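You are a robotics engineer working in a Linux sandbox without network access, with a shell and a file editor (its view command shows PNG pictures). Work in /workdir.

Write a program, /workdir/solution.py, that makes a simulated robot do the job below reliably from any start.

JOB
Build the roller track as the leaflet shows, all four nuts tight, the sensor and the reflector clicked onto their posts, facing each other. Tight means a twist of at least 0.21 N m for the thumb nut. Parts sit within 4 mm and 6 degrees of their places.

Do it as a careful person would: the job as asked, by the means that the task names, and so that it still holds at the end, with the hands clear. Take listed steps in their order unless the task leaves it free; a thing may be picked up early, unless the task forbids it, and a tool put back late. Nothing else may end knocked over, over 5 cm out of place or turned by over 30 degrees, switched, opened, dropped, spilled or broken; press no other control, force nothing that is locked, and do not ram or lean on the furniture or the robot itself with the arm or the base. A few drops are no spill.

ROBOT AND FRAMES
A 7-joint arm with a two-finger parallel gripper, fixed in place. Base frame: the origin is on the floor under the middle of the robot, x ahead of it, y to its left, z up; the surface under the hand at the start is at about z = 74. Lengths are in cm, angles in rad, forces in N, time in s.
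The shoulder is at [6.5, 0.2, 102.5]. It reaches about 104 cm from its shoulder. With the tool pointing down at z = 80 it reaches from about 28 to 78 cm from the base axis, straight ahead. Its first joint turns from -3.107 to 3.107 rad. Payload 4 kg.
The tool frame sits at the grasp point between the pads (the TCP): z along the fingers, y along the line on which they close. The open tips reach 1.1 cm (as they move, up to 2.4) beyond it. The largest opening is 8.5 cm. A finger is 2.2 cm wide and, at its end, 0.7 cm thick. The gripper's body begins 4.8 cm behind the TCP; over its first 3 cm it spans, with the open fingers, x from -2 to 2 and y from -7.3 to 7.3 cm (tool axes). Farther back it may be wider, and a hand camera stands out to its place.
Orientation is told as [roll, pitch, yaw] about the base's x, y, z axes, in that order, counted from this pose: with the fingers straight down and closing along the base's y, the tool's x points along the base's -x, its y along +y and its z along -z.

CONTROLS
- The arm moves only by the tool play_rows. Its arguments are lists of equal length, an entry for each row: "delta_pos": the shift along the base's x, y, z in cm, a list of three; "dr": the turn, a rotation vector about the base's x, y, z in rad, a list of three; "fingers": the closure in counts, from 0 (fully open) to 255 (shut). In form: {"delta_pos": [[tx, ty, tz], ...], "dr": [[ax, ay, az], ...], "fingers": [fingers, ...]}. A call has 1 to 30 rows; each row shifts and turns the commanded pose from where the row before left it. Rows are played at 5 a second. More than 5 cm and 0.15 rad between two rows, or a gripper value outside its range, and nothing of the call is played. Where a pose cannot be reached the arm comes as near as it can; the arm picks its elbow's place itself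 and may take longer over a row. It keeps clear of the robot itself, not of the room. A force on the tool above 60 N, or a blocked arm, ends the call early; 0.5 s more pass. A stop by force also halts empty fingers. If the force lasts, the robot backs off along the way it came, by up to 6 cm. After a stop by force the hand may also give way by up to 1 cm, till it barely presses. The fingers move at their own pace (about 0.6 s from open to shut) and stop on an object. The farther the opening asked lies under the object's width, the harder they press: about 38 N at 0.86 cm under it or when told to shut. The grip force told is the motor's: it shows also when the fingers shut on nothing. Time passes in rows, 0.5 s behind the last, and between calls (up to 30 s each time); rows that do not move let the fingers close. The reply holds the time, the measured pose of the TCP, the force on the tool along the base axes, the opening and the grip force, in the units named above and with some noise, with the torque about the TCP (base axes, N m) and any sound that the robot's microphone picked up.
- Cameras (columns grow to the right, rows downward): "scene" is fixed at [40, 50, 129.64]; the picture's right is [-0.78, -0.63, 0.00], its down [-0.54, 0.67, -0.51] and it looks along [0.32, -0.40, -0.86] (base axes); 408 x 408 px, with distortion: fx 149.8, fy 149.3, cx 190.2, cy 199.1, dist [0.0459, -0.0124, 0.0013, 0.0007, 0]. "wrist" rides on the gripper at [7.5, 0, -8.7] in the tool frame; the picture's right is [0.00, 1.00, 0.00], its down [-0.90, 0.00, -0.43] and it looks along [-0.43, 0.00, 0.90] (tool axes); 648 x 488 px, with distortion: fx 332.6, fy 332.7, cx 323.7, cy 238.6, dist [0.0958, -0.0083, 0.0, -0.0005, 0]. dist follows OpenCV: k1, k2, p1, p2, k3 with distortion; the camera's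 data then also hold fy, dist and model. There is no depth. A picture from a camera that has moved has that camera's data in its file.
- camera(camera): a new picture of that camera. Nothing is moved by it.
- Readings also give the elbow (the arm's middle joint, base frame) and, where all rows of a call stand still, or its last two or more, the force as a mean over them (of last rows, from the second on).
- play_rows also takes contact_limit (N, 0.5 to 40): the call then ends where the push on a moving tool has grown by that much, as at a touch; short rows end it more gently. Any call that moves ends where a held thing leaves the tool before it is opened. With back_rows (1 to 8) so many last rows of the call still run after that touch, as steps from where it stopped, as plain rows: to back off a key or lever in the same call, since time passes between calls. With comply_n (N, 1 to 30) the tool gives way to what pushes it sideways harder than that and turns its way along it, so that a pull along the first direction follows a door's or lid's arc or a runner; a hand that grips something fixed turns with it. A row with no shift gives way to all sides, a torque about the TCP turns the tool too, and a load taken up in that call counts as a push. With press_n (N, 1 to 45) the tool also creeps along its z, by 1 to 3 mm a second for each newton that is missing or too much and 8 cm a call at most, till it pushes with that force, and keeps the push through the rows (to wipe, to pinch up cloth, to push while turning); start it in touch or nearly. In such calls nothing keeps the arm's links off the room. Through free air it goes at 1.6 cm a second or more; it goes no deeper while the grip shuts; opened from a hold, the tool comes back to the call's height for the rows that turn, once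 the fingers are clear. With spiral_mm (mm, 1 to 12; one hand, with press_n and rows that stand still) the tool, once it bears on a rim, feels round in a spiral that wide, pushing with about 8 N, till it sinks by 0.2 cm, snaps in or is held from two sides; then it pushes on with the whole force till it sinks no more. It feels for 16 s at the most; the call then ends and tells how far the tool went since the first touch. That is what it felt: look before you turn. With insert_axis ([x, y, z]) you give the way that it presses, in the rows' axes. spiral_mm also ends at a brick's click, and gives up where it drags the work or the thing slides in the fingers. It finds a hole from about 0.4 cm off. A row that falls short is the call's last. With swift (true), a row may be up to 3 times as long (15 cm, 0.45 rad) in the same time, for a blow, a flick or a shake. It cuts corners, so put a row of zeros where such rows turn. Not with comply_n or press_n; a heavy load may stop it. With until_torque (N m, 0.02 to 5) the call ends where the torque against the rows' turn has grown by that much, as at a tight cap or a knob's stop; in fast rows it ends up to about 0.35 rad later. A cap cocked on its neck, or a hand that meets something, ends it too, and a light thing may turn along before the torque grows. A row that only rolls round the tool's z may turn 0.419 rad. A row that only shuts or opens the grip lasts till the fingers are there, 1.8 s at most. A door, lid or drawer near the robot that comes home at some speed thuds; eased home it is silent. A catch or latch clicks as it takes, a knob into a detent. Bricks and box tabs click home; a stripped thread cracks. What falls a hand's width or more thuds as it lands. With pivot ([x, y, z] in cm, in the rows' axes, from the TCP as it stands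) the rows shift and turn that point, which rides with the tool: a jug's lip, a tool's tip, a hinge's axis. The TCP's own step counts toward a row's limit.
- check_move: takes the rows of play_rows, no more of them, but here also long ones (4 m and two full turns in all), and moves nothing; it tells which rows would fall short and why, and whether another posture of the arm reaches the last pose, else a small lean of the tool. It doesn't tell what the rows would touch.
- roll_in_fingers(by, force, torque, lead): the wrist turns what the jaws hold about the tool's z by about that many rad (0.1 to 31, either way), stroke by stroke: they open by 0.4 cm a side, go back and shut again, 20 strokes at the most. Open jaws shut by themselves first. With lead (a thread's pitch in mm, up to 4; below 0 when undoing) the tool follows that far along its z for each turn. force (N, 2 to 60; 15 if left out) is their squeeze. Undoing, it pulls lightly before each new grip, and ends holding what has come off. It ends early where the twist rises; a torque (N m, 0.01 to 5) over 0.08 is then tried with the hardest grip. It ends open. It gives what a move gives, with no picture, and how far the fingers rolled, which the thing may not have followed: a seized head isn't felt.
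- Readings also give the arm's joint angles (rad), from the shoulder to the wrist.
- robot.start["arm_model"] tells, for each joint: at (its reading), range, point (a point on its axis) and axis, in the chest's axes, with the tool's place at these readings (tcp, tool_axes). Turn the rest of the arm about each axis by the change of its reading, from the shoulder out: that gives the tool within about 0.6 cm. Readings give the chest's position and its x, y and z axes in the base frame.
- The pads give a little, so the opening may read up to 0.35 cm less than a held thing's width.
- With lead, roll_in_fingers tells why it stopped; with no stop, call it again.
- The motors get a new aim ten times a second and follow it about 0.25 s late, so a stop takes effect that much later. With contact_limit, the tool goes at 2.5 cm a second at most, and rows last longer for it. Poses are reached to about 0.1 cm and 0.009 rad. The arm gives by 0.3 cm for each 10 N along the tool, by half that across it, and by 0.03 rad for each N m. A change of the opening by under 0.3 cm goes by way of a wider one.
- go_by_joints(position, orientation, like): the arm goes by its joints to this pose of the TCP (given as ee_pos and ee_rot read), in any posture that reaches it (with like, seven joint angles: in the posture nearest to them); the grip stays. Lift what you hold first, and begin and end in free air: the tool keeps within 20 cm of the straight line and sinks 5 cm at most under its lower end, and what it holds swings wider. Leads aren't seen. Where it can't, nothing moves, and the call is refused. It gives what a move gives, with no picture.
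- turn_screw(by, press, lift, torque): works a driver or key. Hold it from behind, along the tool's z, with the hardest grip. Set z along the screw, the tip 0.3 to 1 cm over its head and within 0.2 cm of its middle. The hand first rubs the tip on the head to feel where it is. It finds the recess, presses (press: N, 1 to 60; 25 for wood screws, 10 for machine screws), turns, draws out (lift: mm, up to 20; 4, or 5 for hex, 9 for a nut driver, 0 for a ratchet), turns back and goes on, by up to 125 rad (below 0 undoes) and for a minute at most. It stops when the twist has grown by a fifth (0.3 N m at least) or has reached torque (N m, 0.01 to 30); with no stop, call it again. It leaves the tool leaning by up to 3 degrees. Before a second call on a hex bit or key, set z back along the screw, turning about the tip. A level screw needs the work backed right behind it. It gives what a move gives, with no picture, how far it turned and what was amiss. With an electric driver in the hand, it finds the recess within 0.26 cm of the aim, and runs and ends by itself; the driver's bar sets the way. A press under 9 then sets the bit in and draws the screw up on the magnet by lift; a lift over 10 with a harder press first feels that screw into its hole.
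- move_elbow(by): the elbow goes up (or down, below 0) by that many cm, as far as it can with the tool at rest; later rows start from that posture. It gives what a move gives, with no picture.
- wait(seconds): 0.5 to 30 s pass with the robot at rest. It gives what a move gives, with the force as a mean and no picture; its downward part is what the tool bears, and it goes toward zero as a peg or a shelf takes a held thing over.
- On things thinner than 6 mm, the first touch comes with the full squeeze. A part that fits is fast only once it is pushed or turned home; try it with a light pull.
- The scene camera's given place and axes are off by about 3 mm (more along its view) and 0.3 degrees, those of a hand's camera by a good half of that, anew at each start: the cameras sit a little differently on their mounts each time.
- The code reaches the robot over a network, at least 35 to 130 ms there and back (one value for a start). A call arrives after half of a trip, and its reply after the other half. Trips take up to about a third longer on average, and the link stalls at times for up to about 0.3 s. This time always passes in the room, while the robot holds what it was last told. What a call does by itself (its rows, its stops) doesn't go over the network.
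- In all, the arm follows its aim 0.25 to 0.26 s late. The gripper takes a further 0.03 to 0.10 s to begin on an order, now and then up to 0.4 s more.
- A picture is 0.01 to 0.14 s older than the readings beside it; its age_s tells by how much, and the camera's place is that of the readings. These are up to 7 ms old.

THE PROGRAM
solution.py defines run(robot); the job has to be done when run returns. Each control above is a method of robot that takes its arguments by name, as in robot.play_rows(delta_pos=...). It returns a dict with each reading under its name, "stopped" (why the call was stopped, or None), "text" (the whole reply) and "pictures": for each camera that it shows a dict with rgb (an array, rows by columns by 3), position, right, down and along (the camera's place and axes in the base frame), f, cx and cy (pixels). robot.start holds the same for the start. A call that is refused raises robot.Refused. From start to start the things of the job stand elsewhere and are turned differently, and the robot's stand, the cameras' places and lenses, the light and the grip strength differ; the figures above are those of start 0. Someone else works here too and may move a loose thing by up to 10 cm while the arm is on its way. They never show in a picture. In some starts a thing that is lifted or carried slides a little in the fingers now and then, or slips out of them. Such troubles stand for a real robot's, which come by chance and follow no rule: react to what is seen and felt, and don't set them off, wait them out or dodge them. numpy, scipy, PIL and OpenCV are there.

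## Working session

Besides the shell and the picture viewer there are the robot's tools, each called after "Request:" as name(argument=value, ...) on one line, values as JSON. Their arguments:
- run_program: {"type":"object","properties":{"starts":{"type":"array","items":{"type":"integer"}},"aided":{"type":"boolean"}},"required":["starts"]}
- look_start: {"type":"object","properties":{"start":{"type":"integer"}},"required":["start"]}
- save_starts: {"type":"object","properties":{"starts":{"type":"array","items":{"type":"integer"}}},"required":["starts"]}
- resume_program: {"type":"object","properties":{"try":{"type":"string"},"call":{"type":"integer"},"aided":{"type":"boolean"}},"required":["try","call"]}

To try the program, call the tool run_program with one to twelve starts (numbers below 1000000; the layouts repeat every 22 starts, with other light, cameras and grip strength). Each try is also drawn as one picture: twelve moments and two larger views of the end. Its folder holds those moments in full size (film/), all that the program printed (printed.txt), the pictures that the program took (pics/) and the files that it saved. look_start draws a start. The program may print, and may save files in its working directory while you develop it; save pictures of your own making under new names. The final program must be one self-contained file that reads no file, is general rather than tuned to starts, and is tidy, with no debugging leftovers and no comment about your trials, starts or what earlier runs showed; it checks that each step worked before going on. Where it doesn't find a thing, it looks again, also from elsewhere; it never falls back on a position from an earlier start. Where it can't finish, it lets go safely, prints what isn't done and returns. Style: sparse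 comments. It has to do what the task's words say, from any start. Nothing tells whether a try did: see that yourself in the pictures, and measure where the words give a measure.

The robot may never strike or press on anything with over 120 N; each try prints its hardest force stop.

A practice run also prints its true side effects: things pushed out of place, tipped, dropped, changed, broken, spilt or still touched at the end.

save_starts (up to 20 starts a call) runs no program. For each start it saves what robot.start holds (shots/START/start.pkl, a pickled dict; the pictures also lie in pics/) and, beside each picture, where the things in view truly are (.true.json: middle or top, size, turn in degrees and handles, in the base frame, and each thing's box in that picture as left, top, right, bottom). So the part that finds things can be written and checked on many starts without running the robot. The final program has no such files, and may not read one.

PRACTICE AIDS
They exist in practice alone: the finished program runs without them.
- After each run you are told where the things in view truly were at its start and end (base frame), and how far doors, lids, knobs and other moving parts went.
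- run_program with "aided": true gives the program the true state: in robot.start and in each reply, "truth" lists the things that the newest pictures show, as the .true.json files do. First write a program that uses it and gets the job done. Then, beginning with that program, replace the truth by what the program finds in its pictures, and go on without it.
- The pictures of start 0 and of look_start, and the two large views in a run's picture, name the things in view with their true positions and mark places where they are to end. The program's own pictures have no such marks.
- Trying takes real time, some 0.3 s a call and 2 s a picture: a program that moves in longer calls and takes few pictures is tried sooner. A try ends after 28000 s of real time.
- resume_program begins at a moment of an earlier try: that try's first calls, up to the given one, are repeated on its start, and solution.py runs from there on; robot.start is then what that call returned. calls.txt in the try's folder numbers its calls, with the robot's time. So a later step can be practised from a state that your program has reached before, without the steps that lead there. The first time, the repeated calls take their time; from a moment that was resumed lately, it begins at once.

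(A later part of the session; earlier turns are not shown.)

```bash
cd /workdir && wc -l src/*.py && cat src/a_geometry.py src/b_parts.py
```

```text
  171 src/a_geometry.py
   81 src/b_parts.py
  325 src/c_vision.py
  170 src/d_arm.py
  164 src/e_planner.py
  293 src/f_bench.py
  155 src/g_job.py
 1359 total
"""Builds the roller track of the leaflet. Lengths in cm, angles in rad; poses are 4x4 matrices."""
import contextlib
import functools
import itertools
from collections import namedtuple

import cv2
import numpy as np
from numpy import pi
from numpy.linalg import inv, norm
from scipy.spatial import ConvexHull, KDTree
from scipy.spatial.transform import Rotation

PALE, DARK, BLUE, YELLOW, RED, GREEN, BENCH = range(7)
X, Y, Z = np.eye(3)


# ---------------------------------------------------------------- geometry

def shift(x=0, y=0, z=0):
    pose = np.eye(4)
    pose[:3, 3] = x, y, z
    return pose


def turn(x=0, y=0, z=0):
    pose = np.eye(4)
    pose[:3, :3] = cv2.Rodrigues(np.array([x, y, z], float))[0]
    return pose


def nudge(step):
    return shift(*step[:3]) @ turn(*step[3:])


def apply(pose, points):
    return points @ pose[:3, :3].T + pose[:3, 3]


def rotation_vector(pose):
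    return Rotation.from_matrix(pose[:3, :3]).as_rotvec()


def heading(vector):
    return np.arctan2(vector[1], vector[0])


def wrap(angle):
    return (angle + pi) % (2 * pi) - pi


def ramp(value, low, high):
    return np.clip((value - low) / (high - low), 0, 1)


def leans(pose):
    return abs(pose[2, 0]) > 0.03


def both_ways(*values):
    return (0, *values, *(-value for value in values))


class Solid:
    """A box, or a round rod if an axis is given. A mark is only drawn on a face."""

    def __init__(self, colour, centre, size, axis=None, mark=False):
        self.colour, self.mark, self.round = colour, mark, axis is not None
        self.centre, self.half = np.array(centre, float), np.array(size, float) / 2
        u, v, w = np.roll(np.eye(3), -1 - (axis if self.round else int(np.argmin(size))), axis=0)
        sides = 4 if not self.round else 24 if self.half @ u > 0.5 else 12
        angles = 2 * pi / sides * np.arange(sides)[:, None]
        normals = np.cos(angles) * u + np.sin(angles) * v
        ring = normals + np.roll(normals, 1, axis=0)
        ring = self.half * (ring / norm(ring[0]) * 1.005 if self.round else ring)
        low, high = self.centre + ring - self.half * w, self.centre + ring + self.half * w
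        self.corners = np.vstack([low, high])
        self.normals = np.vstack([normals, -w, w])
        self.levels = (self.corners @ self.normals.T).max(axis=0)
        self.edges = []
        for i in range(sides):
            j = (i + 1) % sides
            self.edges += [(low[i], low[j], normals[i], -w, False), (high[i], high[j], normals[i], w, False)]
            if not mark:
                self.edges.append((low[i], high[i], normals[i - 1], normals[i], self.round))

    def contains(self, points):
        return (points @ self.normals.T < self.levels).all(axis=1)


class Shape:
    """A rigid thing made of solids; the first one gives its main colour.

    rest: height of its origin on the bench; spread: how far off a rough pose may be;
    guesses: poses near a rough one that are easily mistaken for it; symmetry: how many turns leave it the same.
    """

    def __init__(self, name, solids, rest, spread=(0.6, 0.6, 0.03, 0, 0, 0.04), guesses=(shift(),), symmetry=2):
        self.name, self.solids, self.colour = name, solids, solids[0].colour
        self.rest, self.spread, self.guesses, self.symmetry = rest, spread, guesses, symmetry
        self.bulk = [solid for solid in solids if not solid.mark]
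        self.corners = np.vstack([solid.corners for solid in self.bulk])
        self.normals = np.vstack([solid.normals for solid in self.bulk])
        self.levels = np.concatenate([solid.levels for solid in self.bulk])
        self.first_face = np.cumsum([0] + [len(solid.levels) for solid in self.bulk[:-1]])
        rows = []
        for index, solid in enumerate(solids):
            for a, b, n1, n2, smooth in solid.edges:
                way = n1 if solid.mark else n1 + n2
                group = 4 * index + np.argmax([1.01 * way[0], -1.01 * way[0], way[1], -way[1]])
                count = max(1, int(norm(b - a) / 0.4))
                points = a + (b - a) * ((np.arange(count) + 0.5) / count)[:, None]
                for other in self.bulk:
                    if other is not solid and not solid.mark:
                        for side in (n1 + n2, n1 - n2, n2 - n1):
                            points = points[~other.contains(points + 0.02 * side)]
                traits = np.r_[(b - a) / norm(b - a), n1, n2, smooth, solid.mark, solid.colour, group]
                rows += [np.r_[point, traits] for point in points]
        self.edges = np.array(rows)

    def hides(self, points, eye):
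        rays = (eye - points) @ self.normals.T + 1e-9
        reach = (self.levels - 0.03 - points @ self.normals.T) / rays
        enter = np.maximum.reduceat(np.where(rays < 0, reach, 0), self.first_face, axis=1)
        leave = np.minimum.reduceat(np.where(rays > 0, reach, 1), self.first_face, axis=1)
        return (leave > np.maximum(enter, 0)).any(axis=1)

    def outline(self, eye):
        """Edge points seen from the eye: point, tangent, outward way, colour, whether on the silhouette, group."""
        points, tangent, n1, n2 = self.edges[:, :12].reshape(-1, 4, 3).transpose(1, 0, 2)
        smooth, mark = self.edges[:, 12:14].T > 0
        sight = eye - points
        sight /= norm(sight, axis=1)[:, None]
        c1, c2 = (sight * n1).sum(axis=1), (sight * n2).sum(axis=1)
        rim = (c1 > 0) != (c2 > 0)
        shown = np.where(mark, c2 > 0.2, rim | (~smooth & (np.minimum(c1, c2) > 0.15)))
        shown &= norm(np.cross(sight, tangent), axis=1) > 0.2
        shown[shown] = ~self.hides(points[shown], eye)
        outward = np.where(mark[:, None], n1, n1 + n2)
        colour, group = self.edges[:, 14:].T.astype(int)
        return [a[shown] for a in (points, tangent, outward, colour, rim | mark, group)]

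    def guesses_at(self, pose, bench):
        return shift(*pose[:2, 3], bench + self.rest) @ turn(z=heading(pose[:, 0])) @ self.guesses

    def leeway(self, pose):
        """The spread at this pose: a thing that leans has no known height."""
        return self.spread + leans(pose) * np.array([0, 0, 0.2, 0, 0.03, 0])

    def distance(self, points):
        """Roughly how far outside the shape each point lies."""
        return np.min([(abs(points - solid.centre) - solid.half).max(axis=-1) for solid in self.bulk], axis=0)


class Thing:
    def __init__(self, shape, pose, quality=1.0):
        self.shape, self.pose, self.quality = shape, pose, quality

    @property
    def place(self):
        return self.pose[:3, 3]

    def distance(self, points):
        return self.shape.distance(apply(inv(self.pose), points))


def merit(thing):
    """The quality of a fit, less what a leaning pose gains by its freedom alone."""
    return thing.quality - 0.06 * leans(thing.pose)


# ---------------------------------------------------------------- the kit

# Sizes are a little under true where edges are rounded.
# Frame axes: x towards the end stop, y towards the yellow post, z up from the bench.
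SLOTS = -13.9 + 5.0 * np.arange(6)
BRAKE_SLOT = 4
STOP_SLOT = 14.4
STUDS = (-11.4, 8.6)
POST_X, POST_Y, POST_TOP = 0.6, 12.4, 6.78
BAR_Y, BAR_TOP, STUD_TOP = 9.0, 5.35, 8.9


def frame_shape():
    solids = []
    cuts = np.r_[-16.4, np.add.outer(SLOTS, (-0.55, 0.55)).ravel(), STOP_SLOT - 0.5, STOP_SLOT + 0.5, 16.4]
    for side, colour in ((1, YELLOW), (-1, RED)):
        y = side * BAR_Y
        solids.append(Solid(BLUE, (0, y, 2.17), (32.8, 2.6, 4.34)))
        solids += [Solid(BLUE, ((a + b) / 2, y, BAR_TOP - 0.6), (b - a, 2.6, 1.2)) for a, b in cuts.reshape(-1, 2)]
        solids += [Solid(PALE, (x, y, 7), (0.58, 0.58, 3.7), 2) for x in STUDS]
        solids.append(Solid(colour, (POST_X, side * POST_Y, POST_TOP - 2.1), (1.6, 1.6, 4.2)))
        solids.append(Solid(PALE, (POST_X, side * POST_Y, 7.2), (0.8, 0.8, 1.2)))
        solids.append(Solid(PALE, (side * 12 - 1.4, 0, 1.07), (3, 15.6, 2.14)))
    return Shape('frame', solids, 0, guesses=[turn(z=yaw) @ shift(x) for yaw in (0, pi) for x in both_ways(2.5, 5, 7.5)])


def roller_shape(name, colour):
    solids = [Solid(colour, (0, 0, 0), (15, 2.5, 2.5), 0), Solid(PALE, (0, 0, 0), (18.2, 0.8, 0.8), 0)]
    guesses = [shift(z=-0.55)] + [shift(z=0.6) @ turn(y=lean) for lean in both_ways(0.12)]  # on the bench or the rack
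    return Shape(name, solids, 1.8, (0.8, 0.5, 0.03, 0, 0, 0.04), guesses)


FRAME = frame_shape()
STEEL = roller_shape('steel roller', PALE)
BRAKE = roller_shape('brake roller', DARK)
ROLLERS = (STEEL, BRAKE)
QUARTER_TURNS = [turn(z=k * pi / 2) for k in range(4)]
STOP = Shape('end stop', [Solid(YELLOW, (0, 0, 0), (14.94, 1.74, 5.44)),
                          Solid(YELLOW, (0, 0, -1.55), (18.4, 0.6, 2.4))], 2.75, (1.2, 0.7, 0.03, 0, 0, 0.04))
RAIL = Shape('guide rail', [Solid(PALE, (0, 0, 0), (29, 2.4, 2.2)),
                            Solid(DARK, (-10, 0, 0), (0.8, 0.8, 2.2), 2, mark=True),
                            Solid(DARK, (10, 0, 0), (0.8, 0.8, 2.2), 2, mark=True)], 1.1)
NUT = Shape('thumb nut', [Solid(DARK, (0, 0, 0.17), (2.68, 2.68, 1.1), 2),
                          Solid(DARK, (0, 0, -0.6), (1.8, 1.8, 0.55), 2),
                          Solid(YELLOW, (0, 0, 0.78), (1.6, 1.6, 0.18), 2),
                          Solid(DARK, (0, 0, 0), (0.65, 0.65, 1.74), 2, mark=True)],
            0.87, (0.5, 0.5, 0.03, 0, 0, 0), symmetry=24)
SENSOR = Shape('light sensor', [Solid(YELLOW, (0, 0, 0), (2.96, 2.15, 4.15)),
                                Solid(PALE, (0, 1.4, 0.9), (0.7, 0.8, 0.7), 1),
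                                Solid(DARK, (0, -1.1, 0.6), (2.3, 0.02, 2.3), mark=True),
                                Solid(GREEN, (0.7, 0.15, 2.12), (0.4, 0.4, 0.1), 2, mark=True)],
               2.1, (0.5, 0.5, 0.03, 0, 0, 0.25), QUARTER_TURNS, symmetry=1)
REFLECTOR = Shape('reflector', [Solid(RED, (0, 0, 0), (3.53, 1.73, 4.14)),
                                Solid(PALE, (0, 0.9, 0.5), (3.15, 0.02, 2.6), mark=True)],
                  2.1, (0.5, 0.5, 0.03, 0, 0, 0.25), QUARTER_TURNS, symmetry=1)
SMALL_PARTS = (NUT, SENSOR, REFLECTOR)
LEAFLET = Shape('leaflet', [Solid(PALE, (0, 0.2, 14.85), (42, 0.4, 29.7))], 0.5, (2, 1, 1, 0, 0.04, 0.07))
STAND = Shape('leaflet stand', [Solid(PALE, (0, 0, 0), (42, 19, 0.5))]
              + [Solid(DARK, (0, 1.5 * k - 8.75, 1.3 * k + 0.8), (42, 1.5, 2.6 * k + 1.6)) for k in range(10)], 0.5)
RACK = Shape('roller rack', [Solid(YELLOW, (x, 0, 1.3), (1.4, 31.6, 2.6)) for x in (-5, 5)], 0)
RACK_SEATS = 5.5 * (np.arange(6) - 2.5)
SNAG = Shape('something felt', [Solid(DARK, (0, 0, 0), (1.4, 1.4, 0.2))], 0)
LEAFLET_LEAN = -pi / 6
GOOD_FIT, POOR_FIT = 0.36, 0.22
TIGHT, PITCH = 0.21, 1.0  # N m, mm
RELEASE = 0.8

# pose: in frame axes; entry: how far over its place the part first meets the frame.
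Place = namedtuple('Place', 'name shape pose entry')
ACROSS = turn(z=pi / 2)
PLACES = (
    [Place(f'roller {k + 1}', BRAKE if k == BRAKE_SLOT else STEEL, shift(x, 0, 4.75) @ ACROSS, 1.85)
     for k, x in enumerate(SLOTS)]
    + [Place('end stop', STOP, shift(STOP_SLOT, 0, 5.7) @ ACROSS, 2.4)]
    + [Place(f'rail {k + 1}', RAIL, shift(np.mean(STUDS), y, 6.45), 3.55) for k, y in enumerate((BAR_Y, -BAR_Y))]
    + [Place(f'nut {k + 1}', NUT, shift(x, y, 8.42), 1.35)
       for k, (y, x) in enumerate(itertools.product((BAR_Y, -BAR_Y), STUDS))]
    + [Place('reflector', REFLECTOR, shift(POST_X, -POST_Y, 8.9), 1.0),
       Place('sensor', SENSOR, shift(POST_X, POST_Y, 8.9), 1.0)])
```

```bash
cd /workdir && cat src/c_vision.py
```

```text
# ---------------------------------------------------------------- pictures

def finger_reach(width):
    """How far the finger tips stand beyond the TCP at this opening."""
    return np.sqrt(5.715 ** 2 - (width / 2 - 0.5) ** 2) - 3.27


def gripper_pieces(width):
    """Corner points of the convex pieces of the gripper, in tool axes."""
    y, z = width / 2, finger_reach(width)
    outlines = ((1.1, ((y, z), (y + 0.75, z), (y + 0.75, z - 3.8), (y, z - 3.8))),
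                (1.1, ((y + 0.5, z - 0.9), (y + 1.1, z - 1.3), (y + 1.7, z - 3.8), (y + 0.5, z - 3.8))),
                (1.9, ((y + 0.15, z - 4), (y + 1.5, z - 3.8), (y + 3.1, z - 4.7), (6.9, -7.5), (0.7, -8))),
                (3.7, ((0, -6.6), (4.3, -6.6), (4.3, -13), (0, -13))))
    return [np.array([(x, side * a, b) for x in (-half, half) for a, b in outline])
            for side in (-1, 1) for half, outline in outlines]


def camera_pose(data):
    u, _, v = np.linalg.svd(np.c_[data['right'], data['down'], data['along']])
    pose = shift(*data['position'])
    pose[:3, :3] = u @ v
    return pose


class Lens:
    """What holds for all pictures of the hand camera: its place on the tool, the error of that, and the bench's hue."""

    def __init__(self, on_tool):
        self.on_tool, self.mount = on_tool, np.eye(4)
        self.margin = 31
        self.bench_hue = None


Edges = namedtuple('Edges', 'pixels normal colour rim group mirroring jacobian')
Edges.__doc__ = 'mirroring: for how many pixels inward the surface may show the colours round about.'


class Picture:
    def __init__(self, data, lens, width):
        self.lens, self.told_pose = lens, camera_pose(data)
        self.tool = self.told_pose @ inv(lens.on_tool)
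        self.focal = np.array([data['f'], data.get('fy', data['f'])])
        self.middle = np.array([data['cx'], data['cy']])
        self.distortion = data.get('dist', np.zeros(5))
        self.rgb = cv2.GaussianBlur(np.asarray(data['rgb'], np.float32), (0, 0), 0.7)
        self.size = np.array(self.rgb.shape[1::-1])
        self.free = self.unmasked([apply(self.tool, piece) for piece in gripper_pieces(width)], lens.margin)
        self.tints = self.classify()

    @property
    def pose(self):
        return self.told_pose @ self.lens.mount

    def classify(self):
        """Share of each colour class in each pixel, judged against the bench."""
        logs = np.log(self.rgb + 6)
        red, blue, light = logs[..., 0] - logs[..., 1], logs[..., 2] - logs[..., 1], logs.mean(axis=2)
        if self.lens.bench_hue is None:
            warm = self.free & (red - blue > 0.25) & (blue > -0.6) & (red < 0.5)
            self.lens.bench_hue = np.median(red[warm]), np.median(blue[warm])
        red, blue = red - self.lens.bench_hue[0], blue - self.lens.bench_hue[1]
        bench = self.free & (np.hypot(red, blue) < 0.08)
        light = light - np.percentile(light[bench if bench.mean() > 0.02 else self.free], 60)
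        cool = (blue - red) / 2
        grey = ramp(cool, 0.08, 0.15) * ramp(cool, 0.36, 0.29)
        tints = (grey * ramp(light, -0.8, -0.3),
                 ramp(cool, 0.04, 0.14) * ramp(cool, 0.42, 0.34) * ramp(light, -0.1, -0.5),
                 ramp(cool, 0.28, 0.35) * ramp(blue, 0.1, 0.2),
                 ramp(blue, -0.15, -0.45) * ramp(abs(red + 0.05), 0.45, 0.3),
                 ramp(red, 0.15, 0.4),
                 ramp(red, -0.25, -0.45) * ramp(blue, 0.15, 0),
                 ramp(np.hypot(red, blue), 0.18, 0.1) * ramp(light, -1.3, -0.9))
        return (255 * np.array(tints)).astype(np.uint8)

    def project(self, points):
        q = apply(inv(self.pose), points)
        x, y = np.moveaxis(np.clip(q[..., :2] / np.maximum(q[..., 2:], 0.05), -1.6, 1.6), -1, 0)
        k1, k2, p1, p2, k3 = self.distortion
        r = x * x + y * y
        gain = 1 + r * (k1 + r * (k2 + r * k3))
        bent = x * gain + 2 * p1 * x * y + p2 * (r + 2 * x * x), y * gain + p1 * (r + 2 * y * y) + 2 * p2 * x * y
        return np.stack(bent, axis=-1) * self.focal + self.middle

    def unmasked(self, pieces, margin):
        """The pixels that none of these convex pieces covers."""
        mask = np.zeros(self.size[::-1], np.uint8)
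        for corners in pieces:
            pairs = np.array(list(itertools.combinations(corners[::1 + len(corners) // 20], 2)))
            dense = np.concatenate([pairs[:, 0] + s * (pairs[:, 1] - pairs[:, 0]) for s in (0, 0.3, 0.7, 1)])
            cv2.fillConvexPoly(mask, cv2.convexHull(np.int32(self.project(dense).round())), 1)
        mask[[0, -1]] = mask[:, [0, -1]] = 1
        return cv2.dilate(mask, np.ones((margin, margin), np.uint8)) == 0

    def indices(self, pixels):
        return np.moveaxis(np.clip(pixels + 0.5, 0, self.size - 1).astype(int), -1, 0)[::-1]

    def at(self, image, pixels):
        return image[(..., *self.indices(pixels))]

    def edge_samples(self, shape, pose, others):
        """Where the shape's edges fall, and how they move with its pose and with the camera's mount."""
        camera = self.pose
        eye = camera[:3, 3]
        outline = shape.outline(apply(inv(pose), eye))
        points = apply(pose, outline[0])
        pixels = self.project(points)
        keep = self.at(self.free, pixels)
        for other in others:
            back = inv(other.pose)
            keep[keep] = ~other.shape.hides(apply(back, points[keep]), apply(back, eye))
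        points, pixels, local, tangent, outward, colour, rim, group = (a[keep] for a in (points, pixels, *outline))
        slopes = np.stack([(self.project(points + 0.01 * axis) - pixels) / 0.01 for axis in pose[:3, :3].T], axis=2)
        normal = np.einsum('nij,nj->ni', slopes, tangent)[:, ::-1] * (1, -1)
        normal /= norm(normal, axis=1)[:, None]
        normal *= np.where(np.einsum('ni,nij,nj->n', normal, slopes, outward) < 0, -1, 1)[:, None]
        pull = np.einsum('ni,nij->nj', normal, slopes)
        push = -pull @ pose[:3, :3].T @ camera[:3, :3]
        jacobian = np.c_[pull, np.cross(local, pull), push, np.cross(apply(inv(camera), points), push)]
        mirroring = (shape is STEEL) * (group < 4) * 0.5 * norm(pull, axis=1)
        return Edges(pixels, normal, colour, rim, group, mirroring, jacobian)

    def edge_scores(self, edges, span):
        """Along each normal, in half pixels: how well an edge there suits the colour, and its exact offset."""
        offsets = np.arange(-2 * span - 6, 2 * span + 7) / 2
        spots = (edges.pixels[:, None] + offsets[:, None] * edges.normal[:, None]).astype(np.float32)
        rgb = cv2.remap(self.rgb, spots, None, cv2.INTER_CUBIC, borderMode=cv2.BORDER_REPLICATE)
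        slope = norm(rgb[:, 7:-3] - rgb[:, 3:-7], axis=2)
        before, slope, after = slope[:, :-2], slope[:, 1:-1], slope[:, 2:]
        peak = (slope > before) & (slope >= after) & self.at(self.free, spots[:, 6:-6])
        exact = offsets[6:-6] + 0.25 * (before - after) / np.minimum(before - 2 * slope + after, -1e-3)
        tint, deep = (self.tints[(edges.colour[:, None], *self.indices(some))] / 255
                      for some in (spots, spots - (edges.mirroring[:, None] * edges.normal)[:, None]))
        inner = np.max([tint[:, :-12], tint[:, 3:-9], deep[:, 3:-9]], axis=0)
        outer = np.minimum(tint[:, 12:], tint[:, 9:-3])
        suits = np.where(edges.rim[:, None], (0.25 + 0.75 * inner) * (1 - 0.6 * outer), 0.1 + 0.25 * (inner + outer))
        contrast = ramp((slope - 3) / (rgb[:, 6:-6].mean(axis=2) + 30), 0, 0.2)
        return peak * contrast * suits, exact


def fit(shape, pose, pictures, spread, others=(), mount_spread=(0,) * 6):
    """Moves the shape, within the spread along and about its own axes, until its edges lie on the pictures'."""
    spread = np.r_[spread, mount_spread]
    rng = np.random.default_rng(0)
    moved = np.zeros(12)
    for search in (1, 0.25, 0, 0):
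        samples = [picture.edge_samples(shape, pose, others) for picture in pictures]
        edges = Edges(*map(np.concatenate, zip(*samples)))
        if len(edges.pixels) < 12:
            return Thing(shape, pose, 0.0)
        jacobian = edges.jacobian * spread
        span = int(np.clip(2 * search * np.percentile(norm(jacobian, axis=1), 95), 3, 45))
        scores, exact = map(np.vstack, zip(*[picture.edge_scores(sample, span)
                                             for picture, sample in zip(pictures, samples) if len(sample.pixels)]))
        step = coarse_step(scores, jacobian, moved, search, rng) if search else np.zeros(12)
        for width in (1.5, 1.0, 0.7, 0.7):
            misses = exact - (jacobian @ step)[:, None]
            weights = scores / (1 + (misses / width) ** 2) ** 2
            best = np.arange(len(scores)), weights.argmax(axis=1)
            weighted = jacobian.T * weights[best] * 0.5
            step += np.linalg.solve(weighted @ jacobian + np.eye(12), weighted @ misses[best] - moved - step)
        moved += step
        pose = pose @ nudge((step * spread)[:6])
        pictures[0].lens.mount = pictures[0].lens.mount @ nudge((step * spread)[6:])
    found = (scores * ramp(abs(misses), 2, 1)).max(axis=1)
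    weights = np.where(edges.rim, 1, 0.3) / np.sqrt(np.bincount(edges.group)[edges.group])
    return Thing(shape, pose, float(found @ weights / weights.sum()))


def coarse_step(scores, jacobian, moved, search, rng):
    """Cross-entropy search for the step that brings most edge points onto good edges."""
    chosen = slice(None, None, 1 + len(scores) // 500)
    scores, jacobian = scores[chosen].astype(np.float32), jacobian[chosen]
    middle, rows = scores.shape[1] // 2, np.arange(len(scores))
    steps = search * rng.standard_normal((500, 12))
    for share in (0.12, 0.08, 0.05, 0.03, 0.02):
        blur = max(2.0, share * middle)
        soft = cv2.GaussianBlur(scores, (2 * int(3 * blur) + 1, 1), blur, borderType=cv2.BORDER_CONSTANT)
        soft = np.minimum(soft * blur * 2.5, cv2.dilate(scores, np.ones((1, 2 * int(3 * blur) + 1))))
        columns = np.clip(middle + 0.5 + 2 * steps @ jacobian.T, 0, 2 * middle).astype(int)
        merit = soft[rows, columns].mean(axis=1) - 0.002 * ((steps + moved) ** 2).sum(axis=1)
        elite = steps[np.argsort(-merit)[:30]]
        mixes = rng.integers(0, 30, (2, 270))
        steps = np.vstack([elite, elite[mixes[0] // 2] + 0.5 * rng.standard_normal((270, 1)) * (
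            elite[mixes[1]] - elite[mixes[0]]) + 0.3 * elite.std(axis=0) * rng.standard_normal((270, 12))])
        sweeps = np.linspace(-2, 2, 41)[:, None, None] * search * np.eye(12)[:6]
        steps = np.vstack([steps, (elite[0] + sweeps).reshape(-1, 12)])
    return elite[0]


class Tabletop:
    """The bench top: its height and, once seen, its outline and its bare spots."""

    def __init__(self, height):
        self.height, self.sides, self.bare = height, np.array([[0.0, 0.0, -999.0]]), None

    def grid(self, centre, radius, cell, over=0.0):
        steps = np.arange(-radius, radius + cell, cell)
        return np.stack(np.broadcast_arrays(centre[0] + steps, centre[1] + steps[:, None], self.height + over), axis=2)

    def depth(self, points):
        """How far inside the outline the points lie."""
        return -(points[..., :2] @ self.sides[:, :2].T + self.sides[:, 2]).max(axis=-1)

    def trace(self, pictures, known):
        grid = self.grid((0, 0), 130, 1)
        (bare,), _ = top_view(pictures, known, (BENCH,), grid)
        _, patches, sizes, _ = cv2.connectedComponentsWithStats(cv2.morphologyEx(np.uint8(bare > 0.6), cv2.MORPH_OPEN, np.ones((3, 3))))
        self.sides = ConvexHull(grid[patches == 1 + sizes[1:, cv2.CC_STAT_AREA].argmax(), :2]).equations

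    def note_bare(self, pictures, known):
        """Keeps the points, 1 cm apart, at which there is only bench under the known things."""
        grid = self.grid((0, 0), 90, 1)
        (bare,), seen = top_view(pictures, known, (BENCH,), grid)
        self.bare = grid[(self.depth(grid) > 2) & (cv2.blur(np.float32(bare + ~seen), (5, 5)) > 0.75)]


def top_view(pictures, known, colours, grid):
    """The share of each colour at the grid's points, averaged over the pictures that show them."""
    covers = [apply(thing.pose, solid.corners) for thing in known for solid in thing.shape.bulk]
    total, views = np.zeros(1), 0
    for picture in pictures:
        pixels = picture.project(grid)
        seen = picture.at(picture.free & picture.unmasked(covers, 3), pixels)
        total = total + seen * picture.at(np.array([cv2.blur(picture.tints[c], (3, 3)) for c in colours]), pixels)
        views = views + seen
    return np.float32(total / np.maximum(views, 1) / 255), views > 0


def candidates(shape, pictures, known, table, centre, radius):
    """Poses at which the shape's footprint best matches its colour, with bench round about."""
    cell = 0.5
    grid = table.grid(centre, radius, cell, shape.rest + shape.solids[0].centre[2])
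    (colour, bare), seen = top_view(pictures, known, (shape.colour, BENCH), grid)
    seen &= table.depth(grid) > -0.3
    if shape is NUT:
        colour = seen * (1 - bare + colour) / 2
    reach = int(norm(shape.corners[:, :2], axis=1).max() / cell) + 8
    offsets = np.arange(-reach, reach + 1) * cell
    plane = np.stack(np.broadcast_arrays(offsets, offsets[:, None], 0), axis=2)
    footprint = [solid for solid in shape.bulk if solid.colour == shape.colour][:None if shape is FRAME else 1]

    def mean(image, weights):
        return cv2.filter2D(np.float32(image), -1, weights / weights.sum(), borderType=cv2.BORDER_CONSTANT)

    best, best_yaw = np.zeros((2, *seen.shape))
    for yaw in np.linspace(0, pi, 1 if shape is NUT else 3 * reach // 2, endpoint=False):
        local = apply(turn(z=-yaw), plane)
        outside = np.min([(abs(local - s.centre) - s.half)[..., :2].max(axis=2) for s in footprint], axis=0)
        inner, ring = ramp(outside, 0.1, -0.4), ramp(outside, 0.3, 0.8) * ramp(outside, 1.8, 1.3)
        around = ramp(outside, 0.8, 1.3) * ramp(outside, 3.5, 3)
        response = mean(colour, inner) - mean(np.where(seen, colour, 0.4), ring)
        response *= ramp(mean(np.where(seen, bare, 0.6), around), 0.1, 0.45)
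        best_yaw[response > best] = yaw
        best = np.maximum(best, response)
    best[~seen | (norm(grid[..., :2], axis=2) > 108)] = 0
    while best.max() > 0.2:
        peak = np.unravel_index(best.argmax(), best.shape)
        pose = shift(*grid[peak]) @ turn(z=best_yaw[peak])
        yield pose
        half = abs(shape.corners).max(axis=0)
        best[(abs(apply(inv(pose), grid))[..., :2] < (0.8 * half[0] + 1, half[1] + 1)).all(axis=2)] = 0


def refit(shape, poses, pictures, others, slack=1.0):
    """The best fit of a resting thing near one of these poses."""
    best = max((fit(shape, pose, pictures, slack * shape.leeway(pose), others) for pose in poses), key=merit)
    if best.quality > 0.2:
        best = max(best, fit(shape, best.pose, pictures, slack * shape.leeway(best.pose), others), key=merit)
    return best


def detect(shape, count, pictures, known, table, centre, radius):
    found = []
    for pose in itertools.islice(candidates(shape, pictures, known, table, centre, radius), count + 4):
        thing = refit(shape, shape.guesses_at(pose, table.height), pictures, known)
        apart = all(other.distance(thing.place) > 0.5 for other in found + list(known))
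        if thing.quality > GOOD_FIT and apart and table.depth(thing.place) > -0.3:
            found.append(thing)
    return sorted(found, key=merit, reverse=True)[:count]


def detect_stand(pictures, known, table, centre):
    """The stand on which the leaflet leans, in a list that is empty if it isn't seen."""
    for foot in itertools.islice(candidates(STAND, pictures, known, table, centre, 65), 6):
        foot[2, 3] = table.height + STAND.rest
        if foot[:2, 1] @ (foot[:2, 3] - centre[:2]) < 0:
            foot = foot @ turn(z=pi)
        leaflet = refit(LEAFLET, [foot @ shift(y=-9.5) @ turn(x=LEAFLET_LEAN)], pictures, known)
        if leaflet.quality > 0.6:
            return [Thing(STAND, leaflet.pose @ turn(x=-LEAFLET_LEAN) @ shift(y=9.5))]
    return []


def detect_rack(pictures, known, table):
    """The rack, found from the rollers that lie level on it, in a list that is empty if there are none."""
    racked = [thing for thing in known if thing.shape in ROLLERS and thing.place[2] > table.height + 2]
    level = [thing for thing in racked if not leans(thing.pose)]
    if not level:
        return []
    middle = min(level, key=lambda thing: sum(abs(apply(inv(thing.pose), other.place)[0]) for other in level))
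    base = shift(*middle.place[:2], table.height) @ turn(z=heading(middle.pose[:, 0]))
    combs = np.array([[(x, y, 1.2) for y in np.arange(-15.5, 16, 0.5)] for x in (-5, 5)])

    def doubt(pose):
        (bare,), _ = top_view(pictures, known, (BENCH,), apply(pose, combs))
        return bare.mean() + sum(abs(apply(inv(pose), thing.place)[1]) > 15 for thing in racked)

    return [Thing(RACK, min((base @ shift(y=seat) for seat in RACK_SEATS), key=doubt))]


def facing(thing, picture):
    """The sensor or reflector turned so that its window is where the picture shows it; None if neither side shows."""
    window = next(solid for solid in thing.shape.solids if solid.mark)
    patch = window.centre + 0.6 * window.half * np.array(list(itertools.product(np.linspace(-1, 1, 7), [0], (-1, 0, 1))))
    for pose, other in itertools.permutations((thing.pose, thing.pose @ turn(z=pi))):
        eye = apply(inv(pose), picture.pose[:3, 3]) - window.centre
        pixels = picture.project(apply(pose, patch))
        pixels = pixels[picture.at(picture.free, pixels)]
        if eye[1] * np.sign(window.centre[1]) > 0.25 * norm(eye) and len(pixels) > 8:
            plain = picture.at(picture.tints[thing.shape.colour], pixels).mean() > 128
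            return Thing(thing.shape, other if plain else pose, thing.quality)
    return None
```

```bash
cd /workdir && cat src/d_arm.py src/e_planner.py
```

```text
# ---------------------------------------------------------------- the arm

SHOULDER = np.array([6.0, 0.0, 102.48])
UPPER_ARM, FOREARM, HAND = 42.08, 31.43, 30.95
STRETCH = 72.8
DOWN = turn(x=pi)


class Mishap(Exception):
    """A step did not go as planned, and may be tried again."""


class Impasse(Exception):
    """The job cannot be finished."""


def posed(position, rotation):
    """Stacks of poses from positions and a scipy rotation."""
    poses = np.tile(np.eye(4), (len(position), 1, 1))
    poses[:, :3, 3], poses[:, :3, :3] = position, rotation.as_matrix()
    return poses


def wrists(poses):
    """The wrist centres seen from the shoulder, and the least and most radius that is easy at their heights."""
    wrist = poses[:, :3, 3] - HAND * poses[:, :3, 2] - SHOULDER
    squares = np.array([26, FOREARM, STRETCH])[:, None] ** 2 - (wrist[:, 2] - np.array([0, 41.6, 0])[:, None]) ** 2
    folded, upright, stretched = np.sqrt(np.maximum(squares, 0))
    return wrist, np.maximum(folded, 5 + upright), stretched


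def joints(poses):
    """Joint angles with the elbow up."""
    wrist = wrists(poses)[0]
    swing = np.arctan2(wrist[:, 1], wrist[:, 0])
    elbow = np.arccos(np.clip(((wrist ** 2).sum(axis=1) - UPPER_ARM ** 2 - FOREARM ** 2) / (2 * UPPER_ARM * FOREARM), -1, 1))
    lift = np.arctan2(norm(wrist[:, :2], axis=1), wrist[:, 2])
    lift -= np.arctan2(FOREARM * np.sin(elbow), UPPER_ARM + FOREARM * np.cos(elbow))
    hand = Rotation.from_euler('YZ', np.c_[-lift - elbow, -swing]).as_matrix() @ poses[:, :3, :3] * (-1, -1, 1)
    return np.c_[swing, lift, 0 * lift, elbow, -np.arctan2(hand[:, 1, 2], hand[:, 0, 2]),
                 np.arccos(np.clip(hand[:, 2, 2], -1, 1)), -np.arctan2(hand[:, 2, 1], -hand[:, 2, 0])]


def strain(poses):
    """How awkward each tool pose is for the arm; infinite where it is out of reach."""
    wrist, least, most = wrists(poses)
    radius, angles = norm(wrist[:, :2], axis=1), abs(joints(poses))
    within = (least < radius) & (radius < most) & (angles[:, 4:] < (1.5, 1.95, 2.75)).all(axis=1) & (angles[:, 5] > 0.25)
    return np.where(within, ramp(radius - most, -2, 0) + ramp(angles[:, 6], 2, 2.75) + 0.05 * angles[:, 6], np.inf)


def pulled_into_reach(poses):
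    wrist, least, most = wrists(poses)
    radius = norm(wrist[:, :2], axis=1)
    poses = poses.copy()
    poses[:, :2, 3] += wrist[:, :2] * (np.clip(radius, least + 0.01, most - 0.01) / radius - 1)[:, None]
    return poses


def polar(pose):
    """Azimuth, radius, height, lean (two numbers) and spin of a tool pose."""
    offset = pose[:3, 3] - SHOULDER
    local = turn(z=-heading(offset)) @ pose
    lean = np.cross(-Z, local[:3, 2])
    lean *= np.arccos(np.clip(-local[2, 2], -1, 1)) / max(norm(lean), 1e-9)
    last_joint = joints(pose[None])[0, 6]
    spin = last_joint + wrap(heading((turn(*-lean) @ local)[:, 0]) - last_joint)
    return np.array([heading(offset), norm(offset[:2]), pose[2, 3], lean[0], lean[1], spin])


def from_polar(azimuth, radius, height, lean_x=0, lean_y=0, spin=0):
    return shift(*SHOULDER[:2], height) @ turn(z=azimuth) @ shift(radius) @ turn(lean_x, lean_y) @ turn(z=spin) @ DOWN


def view_over(point, aside):
    """A tool pose from which the camera sees the bench round the point."""
    azimuth, radius = polar(shift(*point))[:2]
    return from_polar(azimuth + aside / radius, radius, point[2] + 22, 0, -0.44 * ramp(radius, 35, 55))


def between(start, end, shares):
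    spins = Rotation.from_rotvec(np.outer(shares, rotation_vector(end @ inv(start))))
    return posed(start[:3, 3] + np.outer(shares, (end - start)[:3, 3]), spins * Rotation.from_matrix(start[:3, :3]))


def line(start, end, step):
    """Poses on the straight way, at most a step apart."""
    count = int(max(norm((end - start)[:3, 3]), norm(rotation_vector(end @ inv(start))) / 0.03) / step) + 1
    return between(start, end, np.arange(1, count + 1) / count)


def finger_counts(width):
    return int(np.clip(round(30 * (8.5 - width)), 0, 255))


class Arm:
    def __init__(self, robot):
        self.robot, self.fingers, self.sounds = robot, 0, ''
        self.note(robot.start)

    def note(self, reply):
        self.reply, self.width = reply, reply['grip_width']
        self.sounds += str(reply.get('heard') or '')
        self.tool = posed([reply['ee_pos']], Rotation.from_euler('xyz', reply['ee_rot']))[0] @ turn(y=pi)
        return reply

    def play(self, poses, **options):
        """One row for each pose, counted from the measured pose. Returns why it was stopped, or None."""
        path = np.concatenate([[self.tool], poses])
        shifts = np.diff(path[:, :3, 3], axis=0)
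        turns = Rotation.from_matrix(path[1:, :3, :3] @ path[:-1, :3, :3].transpose(0, 2, 1)).as_rotvec()
        for k in range(0, len(shifts), 30):
            rows = shifts[k:k + 30].tolist()
            self.note(self.robot.play_rows(delta_pos=rows, dr=turns[k:k + 30].tolist(),
                                           fingers=[self.fingers] * len(rows), **options))
            if self.reply['stopped']:
                break
        return self.reply['stopped']

    def follow(self, poses, step=4.5, **options):
        return self.play(np.concatenate([line(a, b, step) for a, b in zip([self.tool, *poses], poses)]), **options)

    def move(self, goal, step=4.5, **options):
        return self.follow([goal], step, **options)

    def feel(self, goal, force=4.0, step=0.2):
        """Goes slowly towards the goal; tells whether it touched something."""
        return bool(self.move(goal, step, contact_limit=force))

    def settle(self, goal, points=np.zeros((1, 3)), tolerance=0.07):
        """Corrects the pose until these points, in tool axes, are where the goal puts them."""
        for share in (1, 1, 0.6, 0.5, 0.5, 0.4, 0.4, 0.4):
            miss = apply(self.tool, points) - apply(goal, points)
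            if norm(miss * (1, 1, 0.5), axis=1).max() < tolerance and norm(rotation_vector(goal @ inv(self.tool))) < 0.012:
                return
            self.move(between(self.tool, goal, [share])[0], 2)

    def rise(self, height, step=4.5):
        self.follow(pulled_into_reach(line(self.tool, shift(z=height) @ self.tool, step)), 4.9)

    def open_to(self, width):
        self.fingers = finger_counts(width)
        self.play([self.tool])

    def wind_to(self, angle):
        """Turns the tool about its axis until the last joint reads about this angle."""
        way = self.reply['joint angles'][6] - angle
        self.play([self.tool @ turn(z=part) for part in np.linspace(0, way, int(abs(way) / 0.14) + 2)[1:]])

    def has_reached(self, goal):
        return norm((self.tool - goal)[:3, 3]) < 1.5 and norm(rotation_vector(goal @ inv(self.tool))) < 0.1

    def take_posture(self):
        """Brings the arm into its elbow-up posture."""
        azimuth = polar(self.tool)[0]
        for radius, height, aside in ((52, 112, 0), (56, 114, -0.5), (56, 114, 0.5), (45, 104, 0), (60, 122, 0)):
            goal = from_polar(azimuth + aside, radius, height, 0, -0.38)
            angles = Rotation.from_matrix((goal @ turn(y=pi))[:3, :3]).as_euler('xyz')
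            try:
                return self.note(self.robot.go_by_joints(position=goal[:3, 3].tolist(), orientation=angles.tolist(),
                                                         like=joints(goal[None])[0].tolist()))
            except self.robot.Refused:
                continue
        raise Mishap('the arm cannot take its working posture')

    def mind_elbow(self):
        if abs(self.reply['joint angles'][2]) > 0.9:
            self.note(self.robot.move_elbow(by=20))


# ---------------------------------------------------------------- planning

Grasp = namedtuple('Grasp', 'cost pick hold width opening')
Grasp.__doc__ = 'pick and hold: the tool in the axes of the part as it lies, and as it is set down.'


def filled(corners, count):
    """Points on all lines between these corners."""
    pairs = np.array(list(itertools.combinations(corners, 2)))
    return np.concatenate([pairs[:, 0] + s * (pairs[:, 1] - pairs[:, 0]) for s in np.linspace(0, 1, count)])


@functools.lru_cache(None)
def hand_points(opening):
    """Points on the finger ends, and on the rest of the hand with its camera, in tool axes."""
    pieces = gripper_pieces(opening)
    camera = np.array(list(itertools.product((3, 10), (-4, 4), (-7.5, -12))))
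    wrist = np.array(list(itertools.product((-4.6, 4.6), (-4.6, 4.6), (-13, -31))))
    ends, rest = pieces[0:2] + pieces[4:6], pieces[2:4] + pieces[6:8] + [camera, wrist]
    return tuple(np.unique(np.concatenate([filled(p, 5) for p in part]).round(2), axis=0) for part in (ends, rest))


def tip_corners(width):
    return np.array(list(itertools.product((-1.1, 1.1), (-width / 2 - 0.7, width / 2 + 0.7), [finger_reach(width)])))


def spread_over(poses, points):
    return points @ poses[:, :3, :3].transpose(0, 2, 1) + poses[:, None, :3, 3]


class Relief:
    """The heights of the known things, as a map of the bench."""
    CELL, SIZE = 0.2, 1200

    def __init__(self, things, bench):
        self.bench = bench
        heights = np.full((self.SIZE, self.SIZE), bench - 0.5, np.float32)
        hulls = [apply(thing.pose, solid.corners) for thing in things for solid in thing.shape.bulk]
        for corners in sorted(hulls, key=lambda corners: corners[:, 2].max()):
            cv2.fillConvexPoly(heights, cv2.convexHull(self.cells(corners)), corners[:, 2].max())
        self.widened = {0: heights}

    def cells(self, points):
        return np.clip(points[..., :2] / self.CELL + (self.SIZE + 1) / 2, 0, self.SIZE - 1).astype(np.int32)

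    def clearance(self, points, margin):
        """How far the lowest of the points (last but one axis) stays over the things, widened by the margin."""
        if margin not in self.widened:
            size = 2 * round(margin / self.CELL) + 1
            self.widened[margin] = cv2.dilate(self.widened[0], cv2.getStructuringElement(cv2.MORPH_ELLIPSE, (size, size)))
        cells = self.cells(points)
        return (points[..., 2] - self.widened[margin][cells[..., 1], cells[..., 0]]).min(axis=-1)


def hand_cost(poses, width, opening, relief):
    """How awkward and how tight each pose is for a hand that grips or lets go there."""
    cost = strain(poses)
    within = np.isfinite(cost)
    gap = spread_over(poses[within], tip_corners(width))[..., 2].min(axis=1) - relief.bench
    cost[within] += np.where(gap < 0.05, np.inf, 2 * ramp(gap, 0.35, 0))
    ends, rest = hand_points(round(opening, 1))
    ends = ends + (finger_reach(width) - finger_reach(opening)) * Z
    for points, over, penalties in ((ends, 0.2, (np.inf, 3, 1, 0.3)), (rest, 0.5, (np.inf, np.inf, 2, 1))):
        within = np.isfinite(cost)
        points = spread_over(poses[within], points)
        for margin, penalty in zip((0, 0.2, 0.6, 1.2), penalties):
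            cost[within] += np.where(relief.clearance(points, margin) < over, penalty, 0)
    return cost


def grasp_family(shape, final):
    """Height of the grip on the part, depths of the tips past it, offsets along it, yaws, most pitch, most roll.

    A final grasp is fit to mount the part; the others only serve to lay it elsewhere.
    """
    if shape in ROLLERS:
        if final:
            return 0, (0.95, 0.7), both_ways(1, 2, 3.5), (0, pi), 0.6, 0.5
        return 0, (0.95, 0.7, 0.45, 0.25), both_ways(2, 4, 6), (0, pi), 0.8, 0.5
    if shape is STOP:
        return 1.7, (0.9,), both_ways(1, 2, 3.5), (0, pi), 0.5 if final else 0.8, 0 if final else 0.2
    if shape is RAIL:
        if final:
            return 0.3, (0.6, 0.3), (2.5, 3.5, 4.5), (0, pi), 0.5, 0
        return 0.3, (0.6, 0.3), both_ways(2, 4, 6, 8), (0, pi), 0.8, 0.4
    if shape is NUT:
        return 0.2, (0.65, 0.35, 0.1), (0,), np.arange(24) * pi / 12, 0.1 if final else 1, 0
    if final:
        return 0.9, (0.9,), (0,), (pi / 2, -pi / 2), 0.5, 0
    return 0.9, (0.9,), (0,), (pi / 2, -pi / 2, 0, pi), 0.8, 0.3


def grasps(thing, final, relief):
    """The ways to pick the thing up, the best first."""
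    shape = thing.shape
    height, depths, offsets, yaws, most_pitch, most_roll = grasp_family(shape, final)
    pitches = [p for p in both_ways(0.03, 0.06, 0.1, 0.15, 0.22, *np.arange(3, 11) / 10) if abs(p) <= most_pitch]
    rolls = [r for r in both_ways(0.1, 0.2, 0.3, 0.4, 0.5) if abs(r) <= most_roll]
    depth, offset, roll, pitch = np.array(list(itertools.product(depths, offsets, rolls, pitches))).T
    base = 4 * abs(pitch) + 0.4 * (abs(offset) - min(np.abs(offsets))) + 4 * (depths[0] - depth)
    base += abs(roll) * (4 if shape in ROLLERS else 15)
    own = Relief([thing], 0)
    found = {}
    for yaw in yaws:
        across = apply(turn(z=-yaw), shape.corners)[:, 1]
        width = 2.8 if shape is NUT else round(np.ptp(across), 1)
        grip = np.c_[offset, 0 * offset + (across.min() + across.max()) / 2, 0 * offset + height]
        picks, holds = (turn(z=yaw) @ posed(grip, Rotation.from_euler('XY', np.c_[r, pitch])) @ DOWN
                        @ posed(np.outer(depth - finger_reach(width), Z), Rotation.identity()) for r in (roll, 0 * roll))
        poses = thing.pose @ picks
        lowest = spread_over(poses, tip_corners(width))[..., 2].min(axis=1)
        rough = np.where(lowest > relief.bench + 0.05, base + strain(poses), np.inf)
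        order = np.argsort(rough)[:min(np.isfinite(rough).sum(), 400)]
        order = order[own.clearance(spread_over(poses[order], hand_points(width)[1]), 0) > 0.2]
        for slack, penalty in ((1.5, 0), (0.9, 0.8)):
            cost = base[order] + penalty + hand_cost(poses[order], width, width + slack, relief)
            for price, k in zip(cost, order):
                kind = round(4 * yaw * shape.symmetry / (2 * pi)) % 4, depth[k], offset[k], pitch[k]
                if price < (found[kind].cost if kind in found else np.inf):
                    found[kind] = Grasp(price, picks[k], holds[k], width, width + slack)
    return sorted(found.values(), key=lambda grasp: grasp.cost)[:200]


def alike(shape, goal):
    """The poses in which a part sits just as it does in this one."""
    return [goal @ turn(z=2 * pi * k / shape.symmetry) for k in range(shape.symmetry)]


def seatings(shape, goal):
    """The poses in which a part can be mounted; a rail has the play to go on a little tilted."""
    tilts = both_ways(0.035, 0.065) if shape is RAIL else [0]
    return [pose @ turn(x=tilt) for tilt in tilts for pose in alike(shape, goal)]


def best_transfer(options, goals, relief):
    """The cheapest (cost, grasp, goal) with which the hand can also let go at a goal, or None."""
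    found = []
    for width in {grasp.width for grasp in options}:
        some = [grasp for grasp in options if grasp.width == width]
        holds, base = np.array([grasp.hold for grasp in some]), np.array([grasp.cost for grasp in some])
        for goal in goals:
            cost = base + hand_cost(goal @ holds, width, width + RELEASE, relief) + 200 * abs(goal[2, 1])
            found.append((cost.min(), some[cost.argmin()], goal))
    return min((entry for entry in found if entry[0] < np.inf), key=lambda entry: entry[0], default=None)


def route(start, goal, points, relief):
    """Poses that lead these points (tool axes) from start to goal, no higher than the things on the way ask."""
    a, b = polar(start), polar(goal)
    count = int(max(abs(b - a) * (0.25 * max(a[1], b[1]), 0.25, 0, 9, 9, 9))) + 2
    share = np.linspace(0, 1, count)[:, None]
    plans = []
    for pull in (0, 6, 12):
        rows = a + share * (b - a)
        rows[:, 1] -= pull * np.sin(pi * share[:, 0]) * ramp(rows[:, 1], 45, 60)
        poses = pulled_into_reach(np.array([from_polar(*row) for row in rows]))
        floor = poses[:, 2, 3] + 1.5 - relief.clearance(spread_over(poses, points), 2.0)
        plans.append((max(floor.max(), min(a[2], b[2])), pull, poses))
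    cruise, _, poses = min(plans, key=lambda plan: plan[0] + 0.2 * plan[1])
    poses[:, 2, 3] = np.maximum(np.linspace(a[2], b[2], count), cruise)
    legs = line(start, poses[0], 4), poses, poses[[-1, -1]], line(poses[-1], goal, 4)
    return pulled_into_reach(np.concatenate(legs))
```

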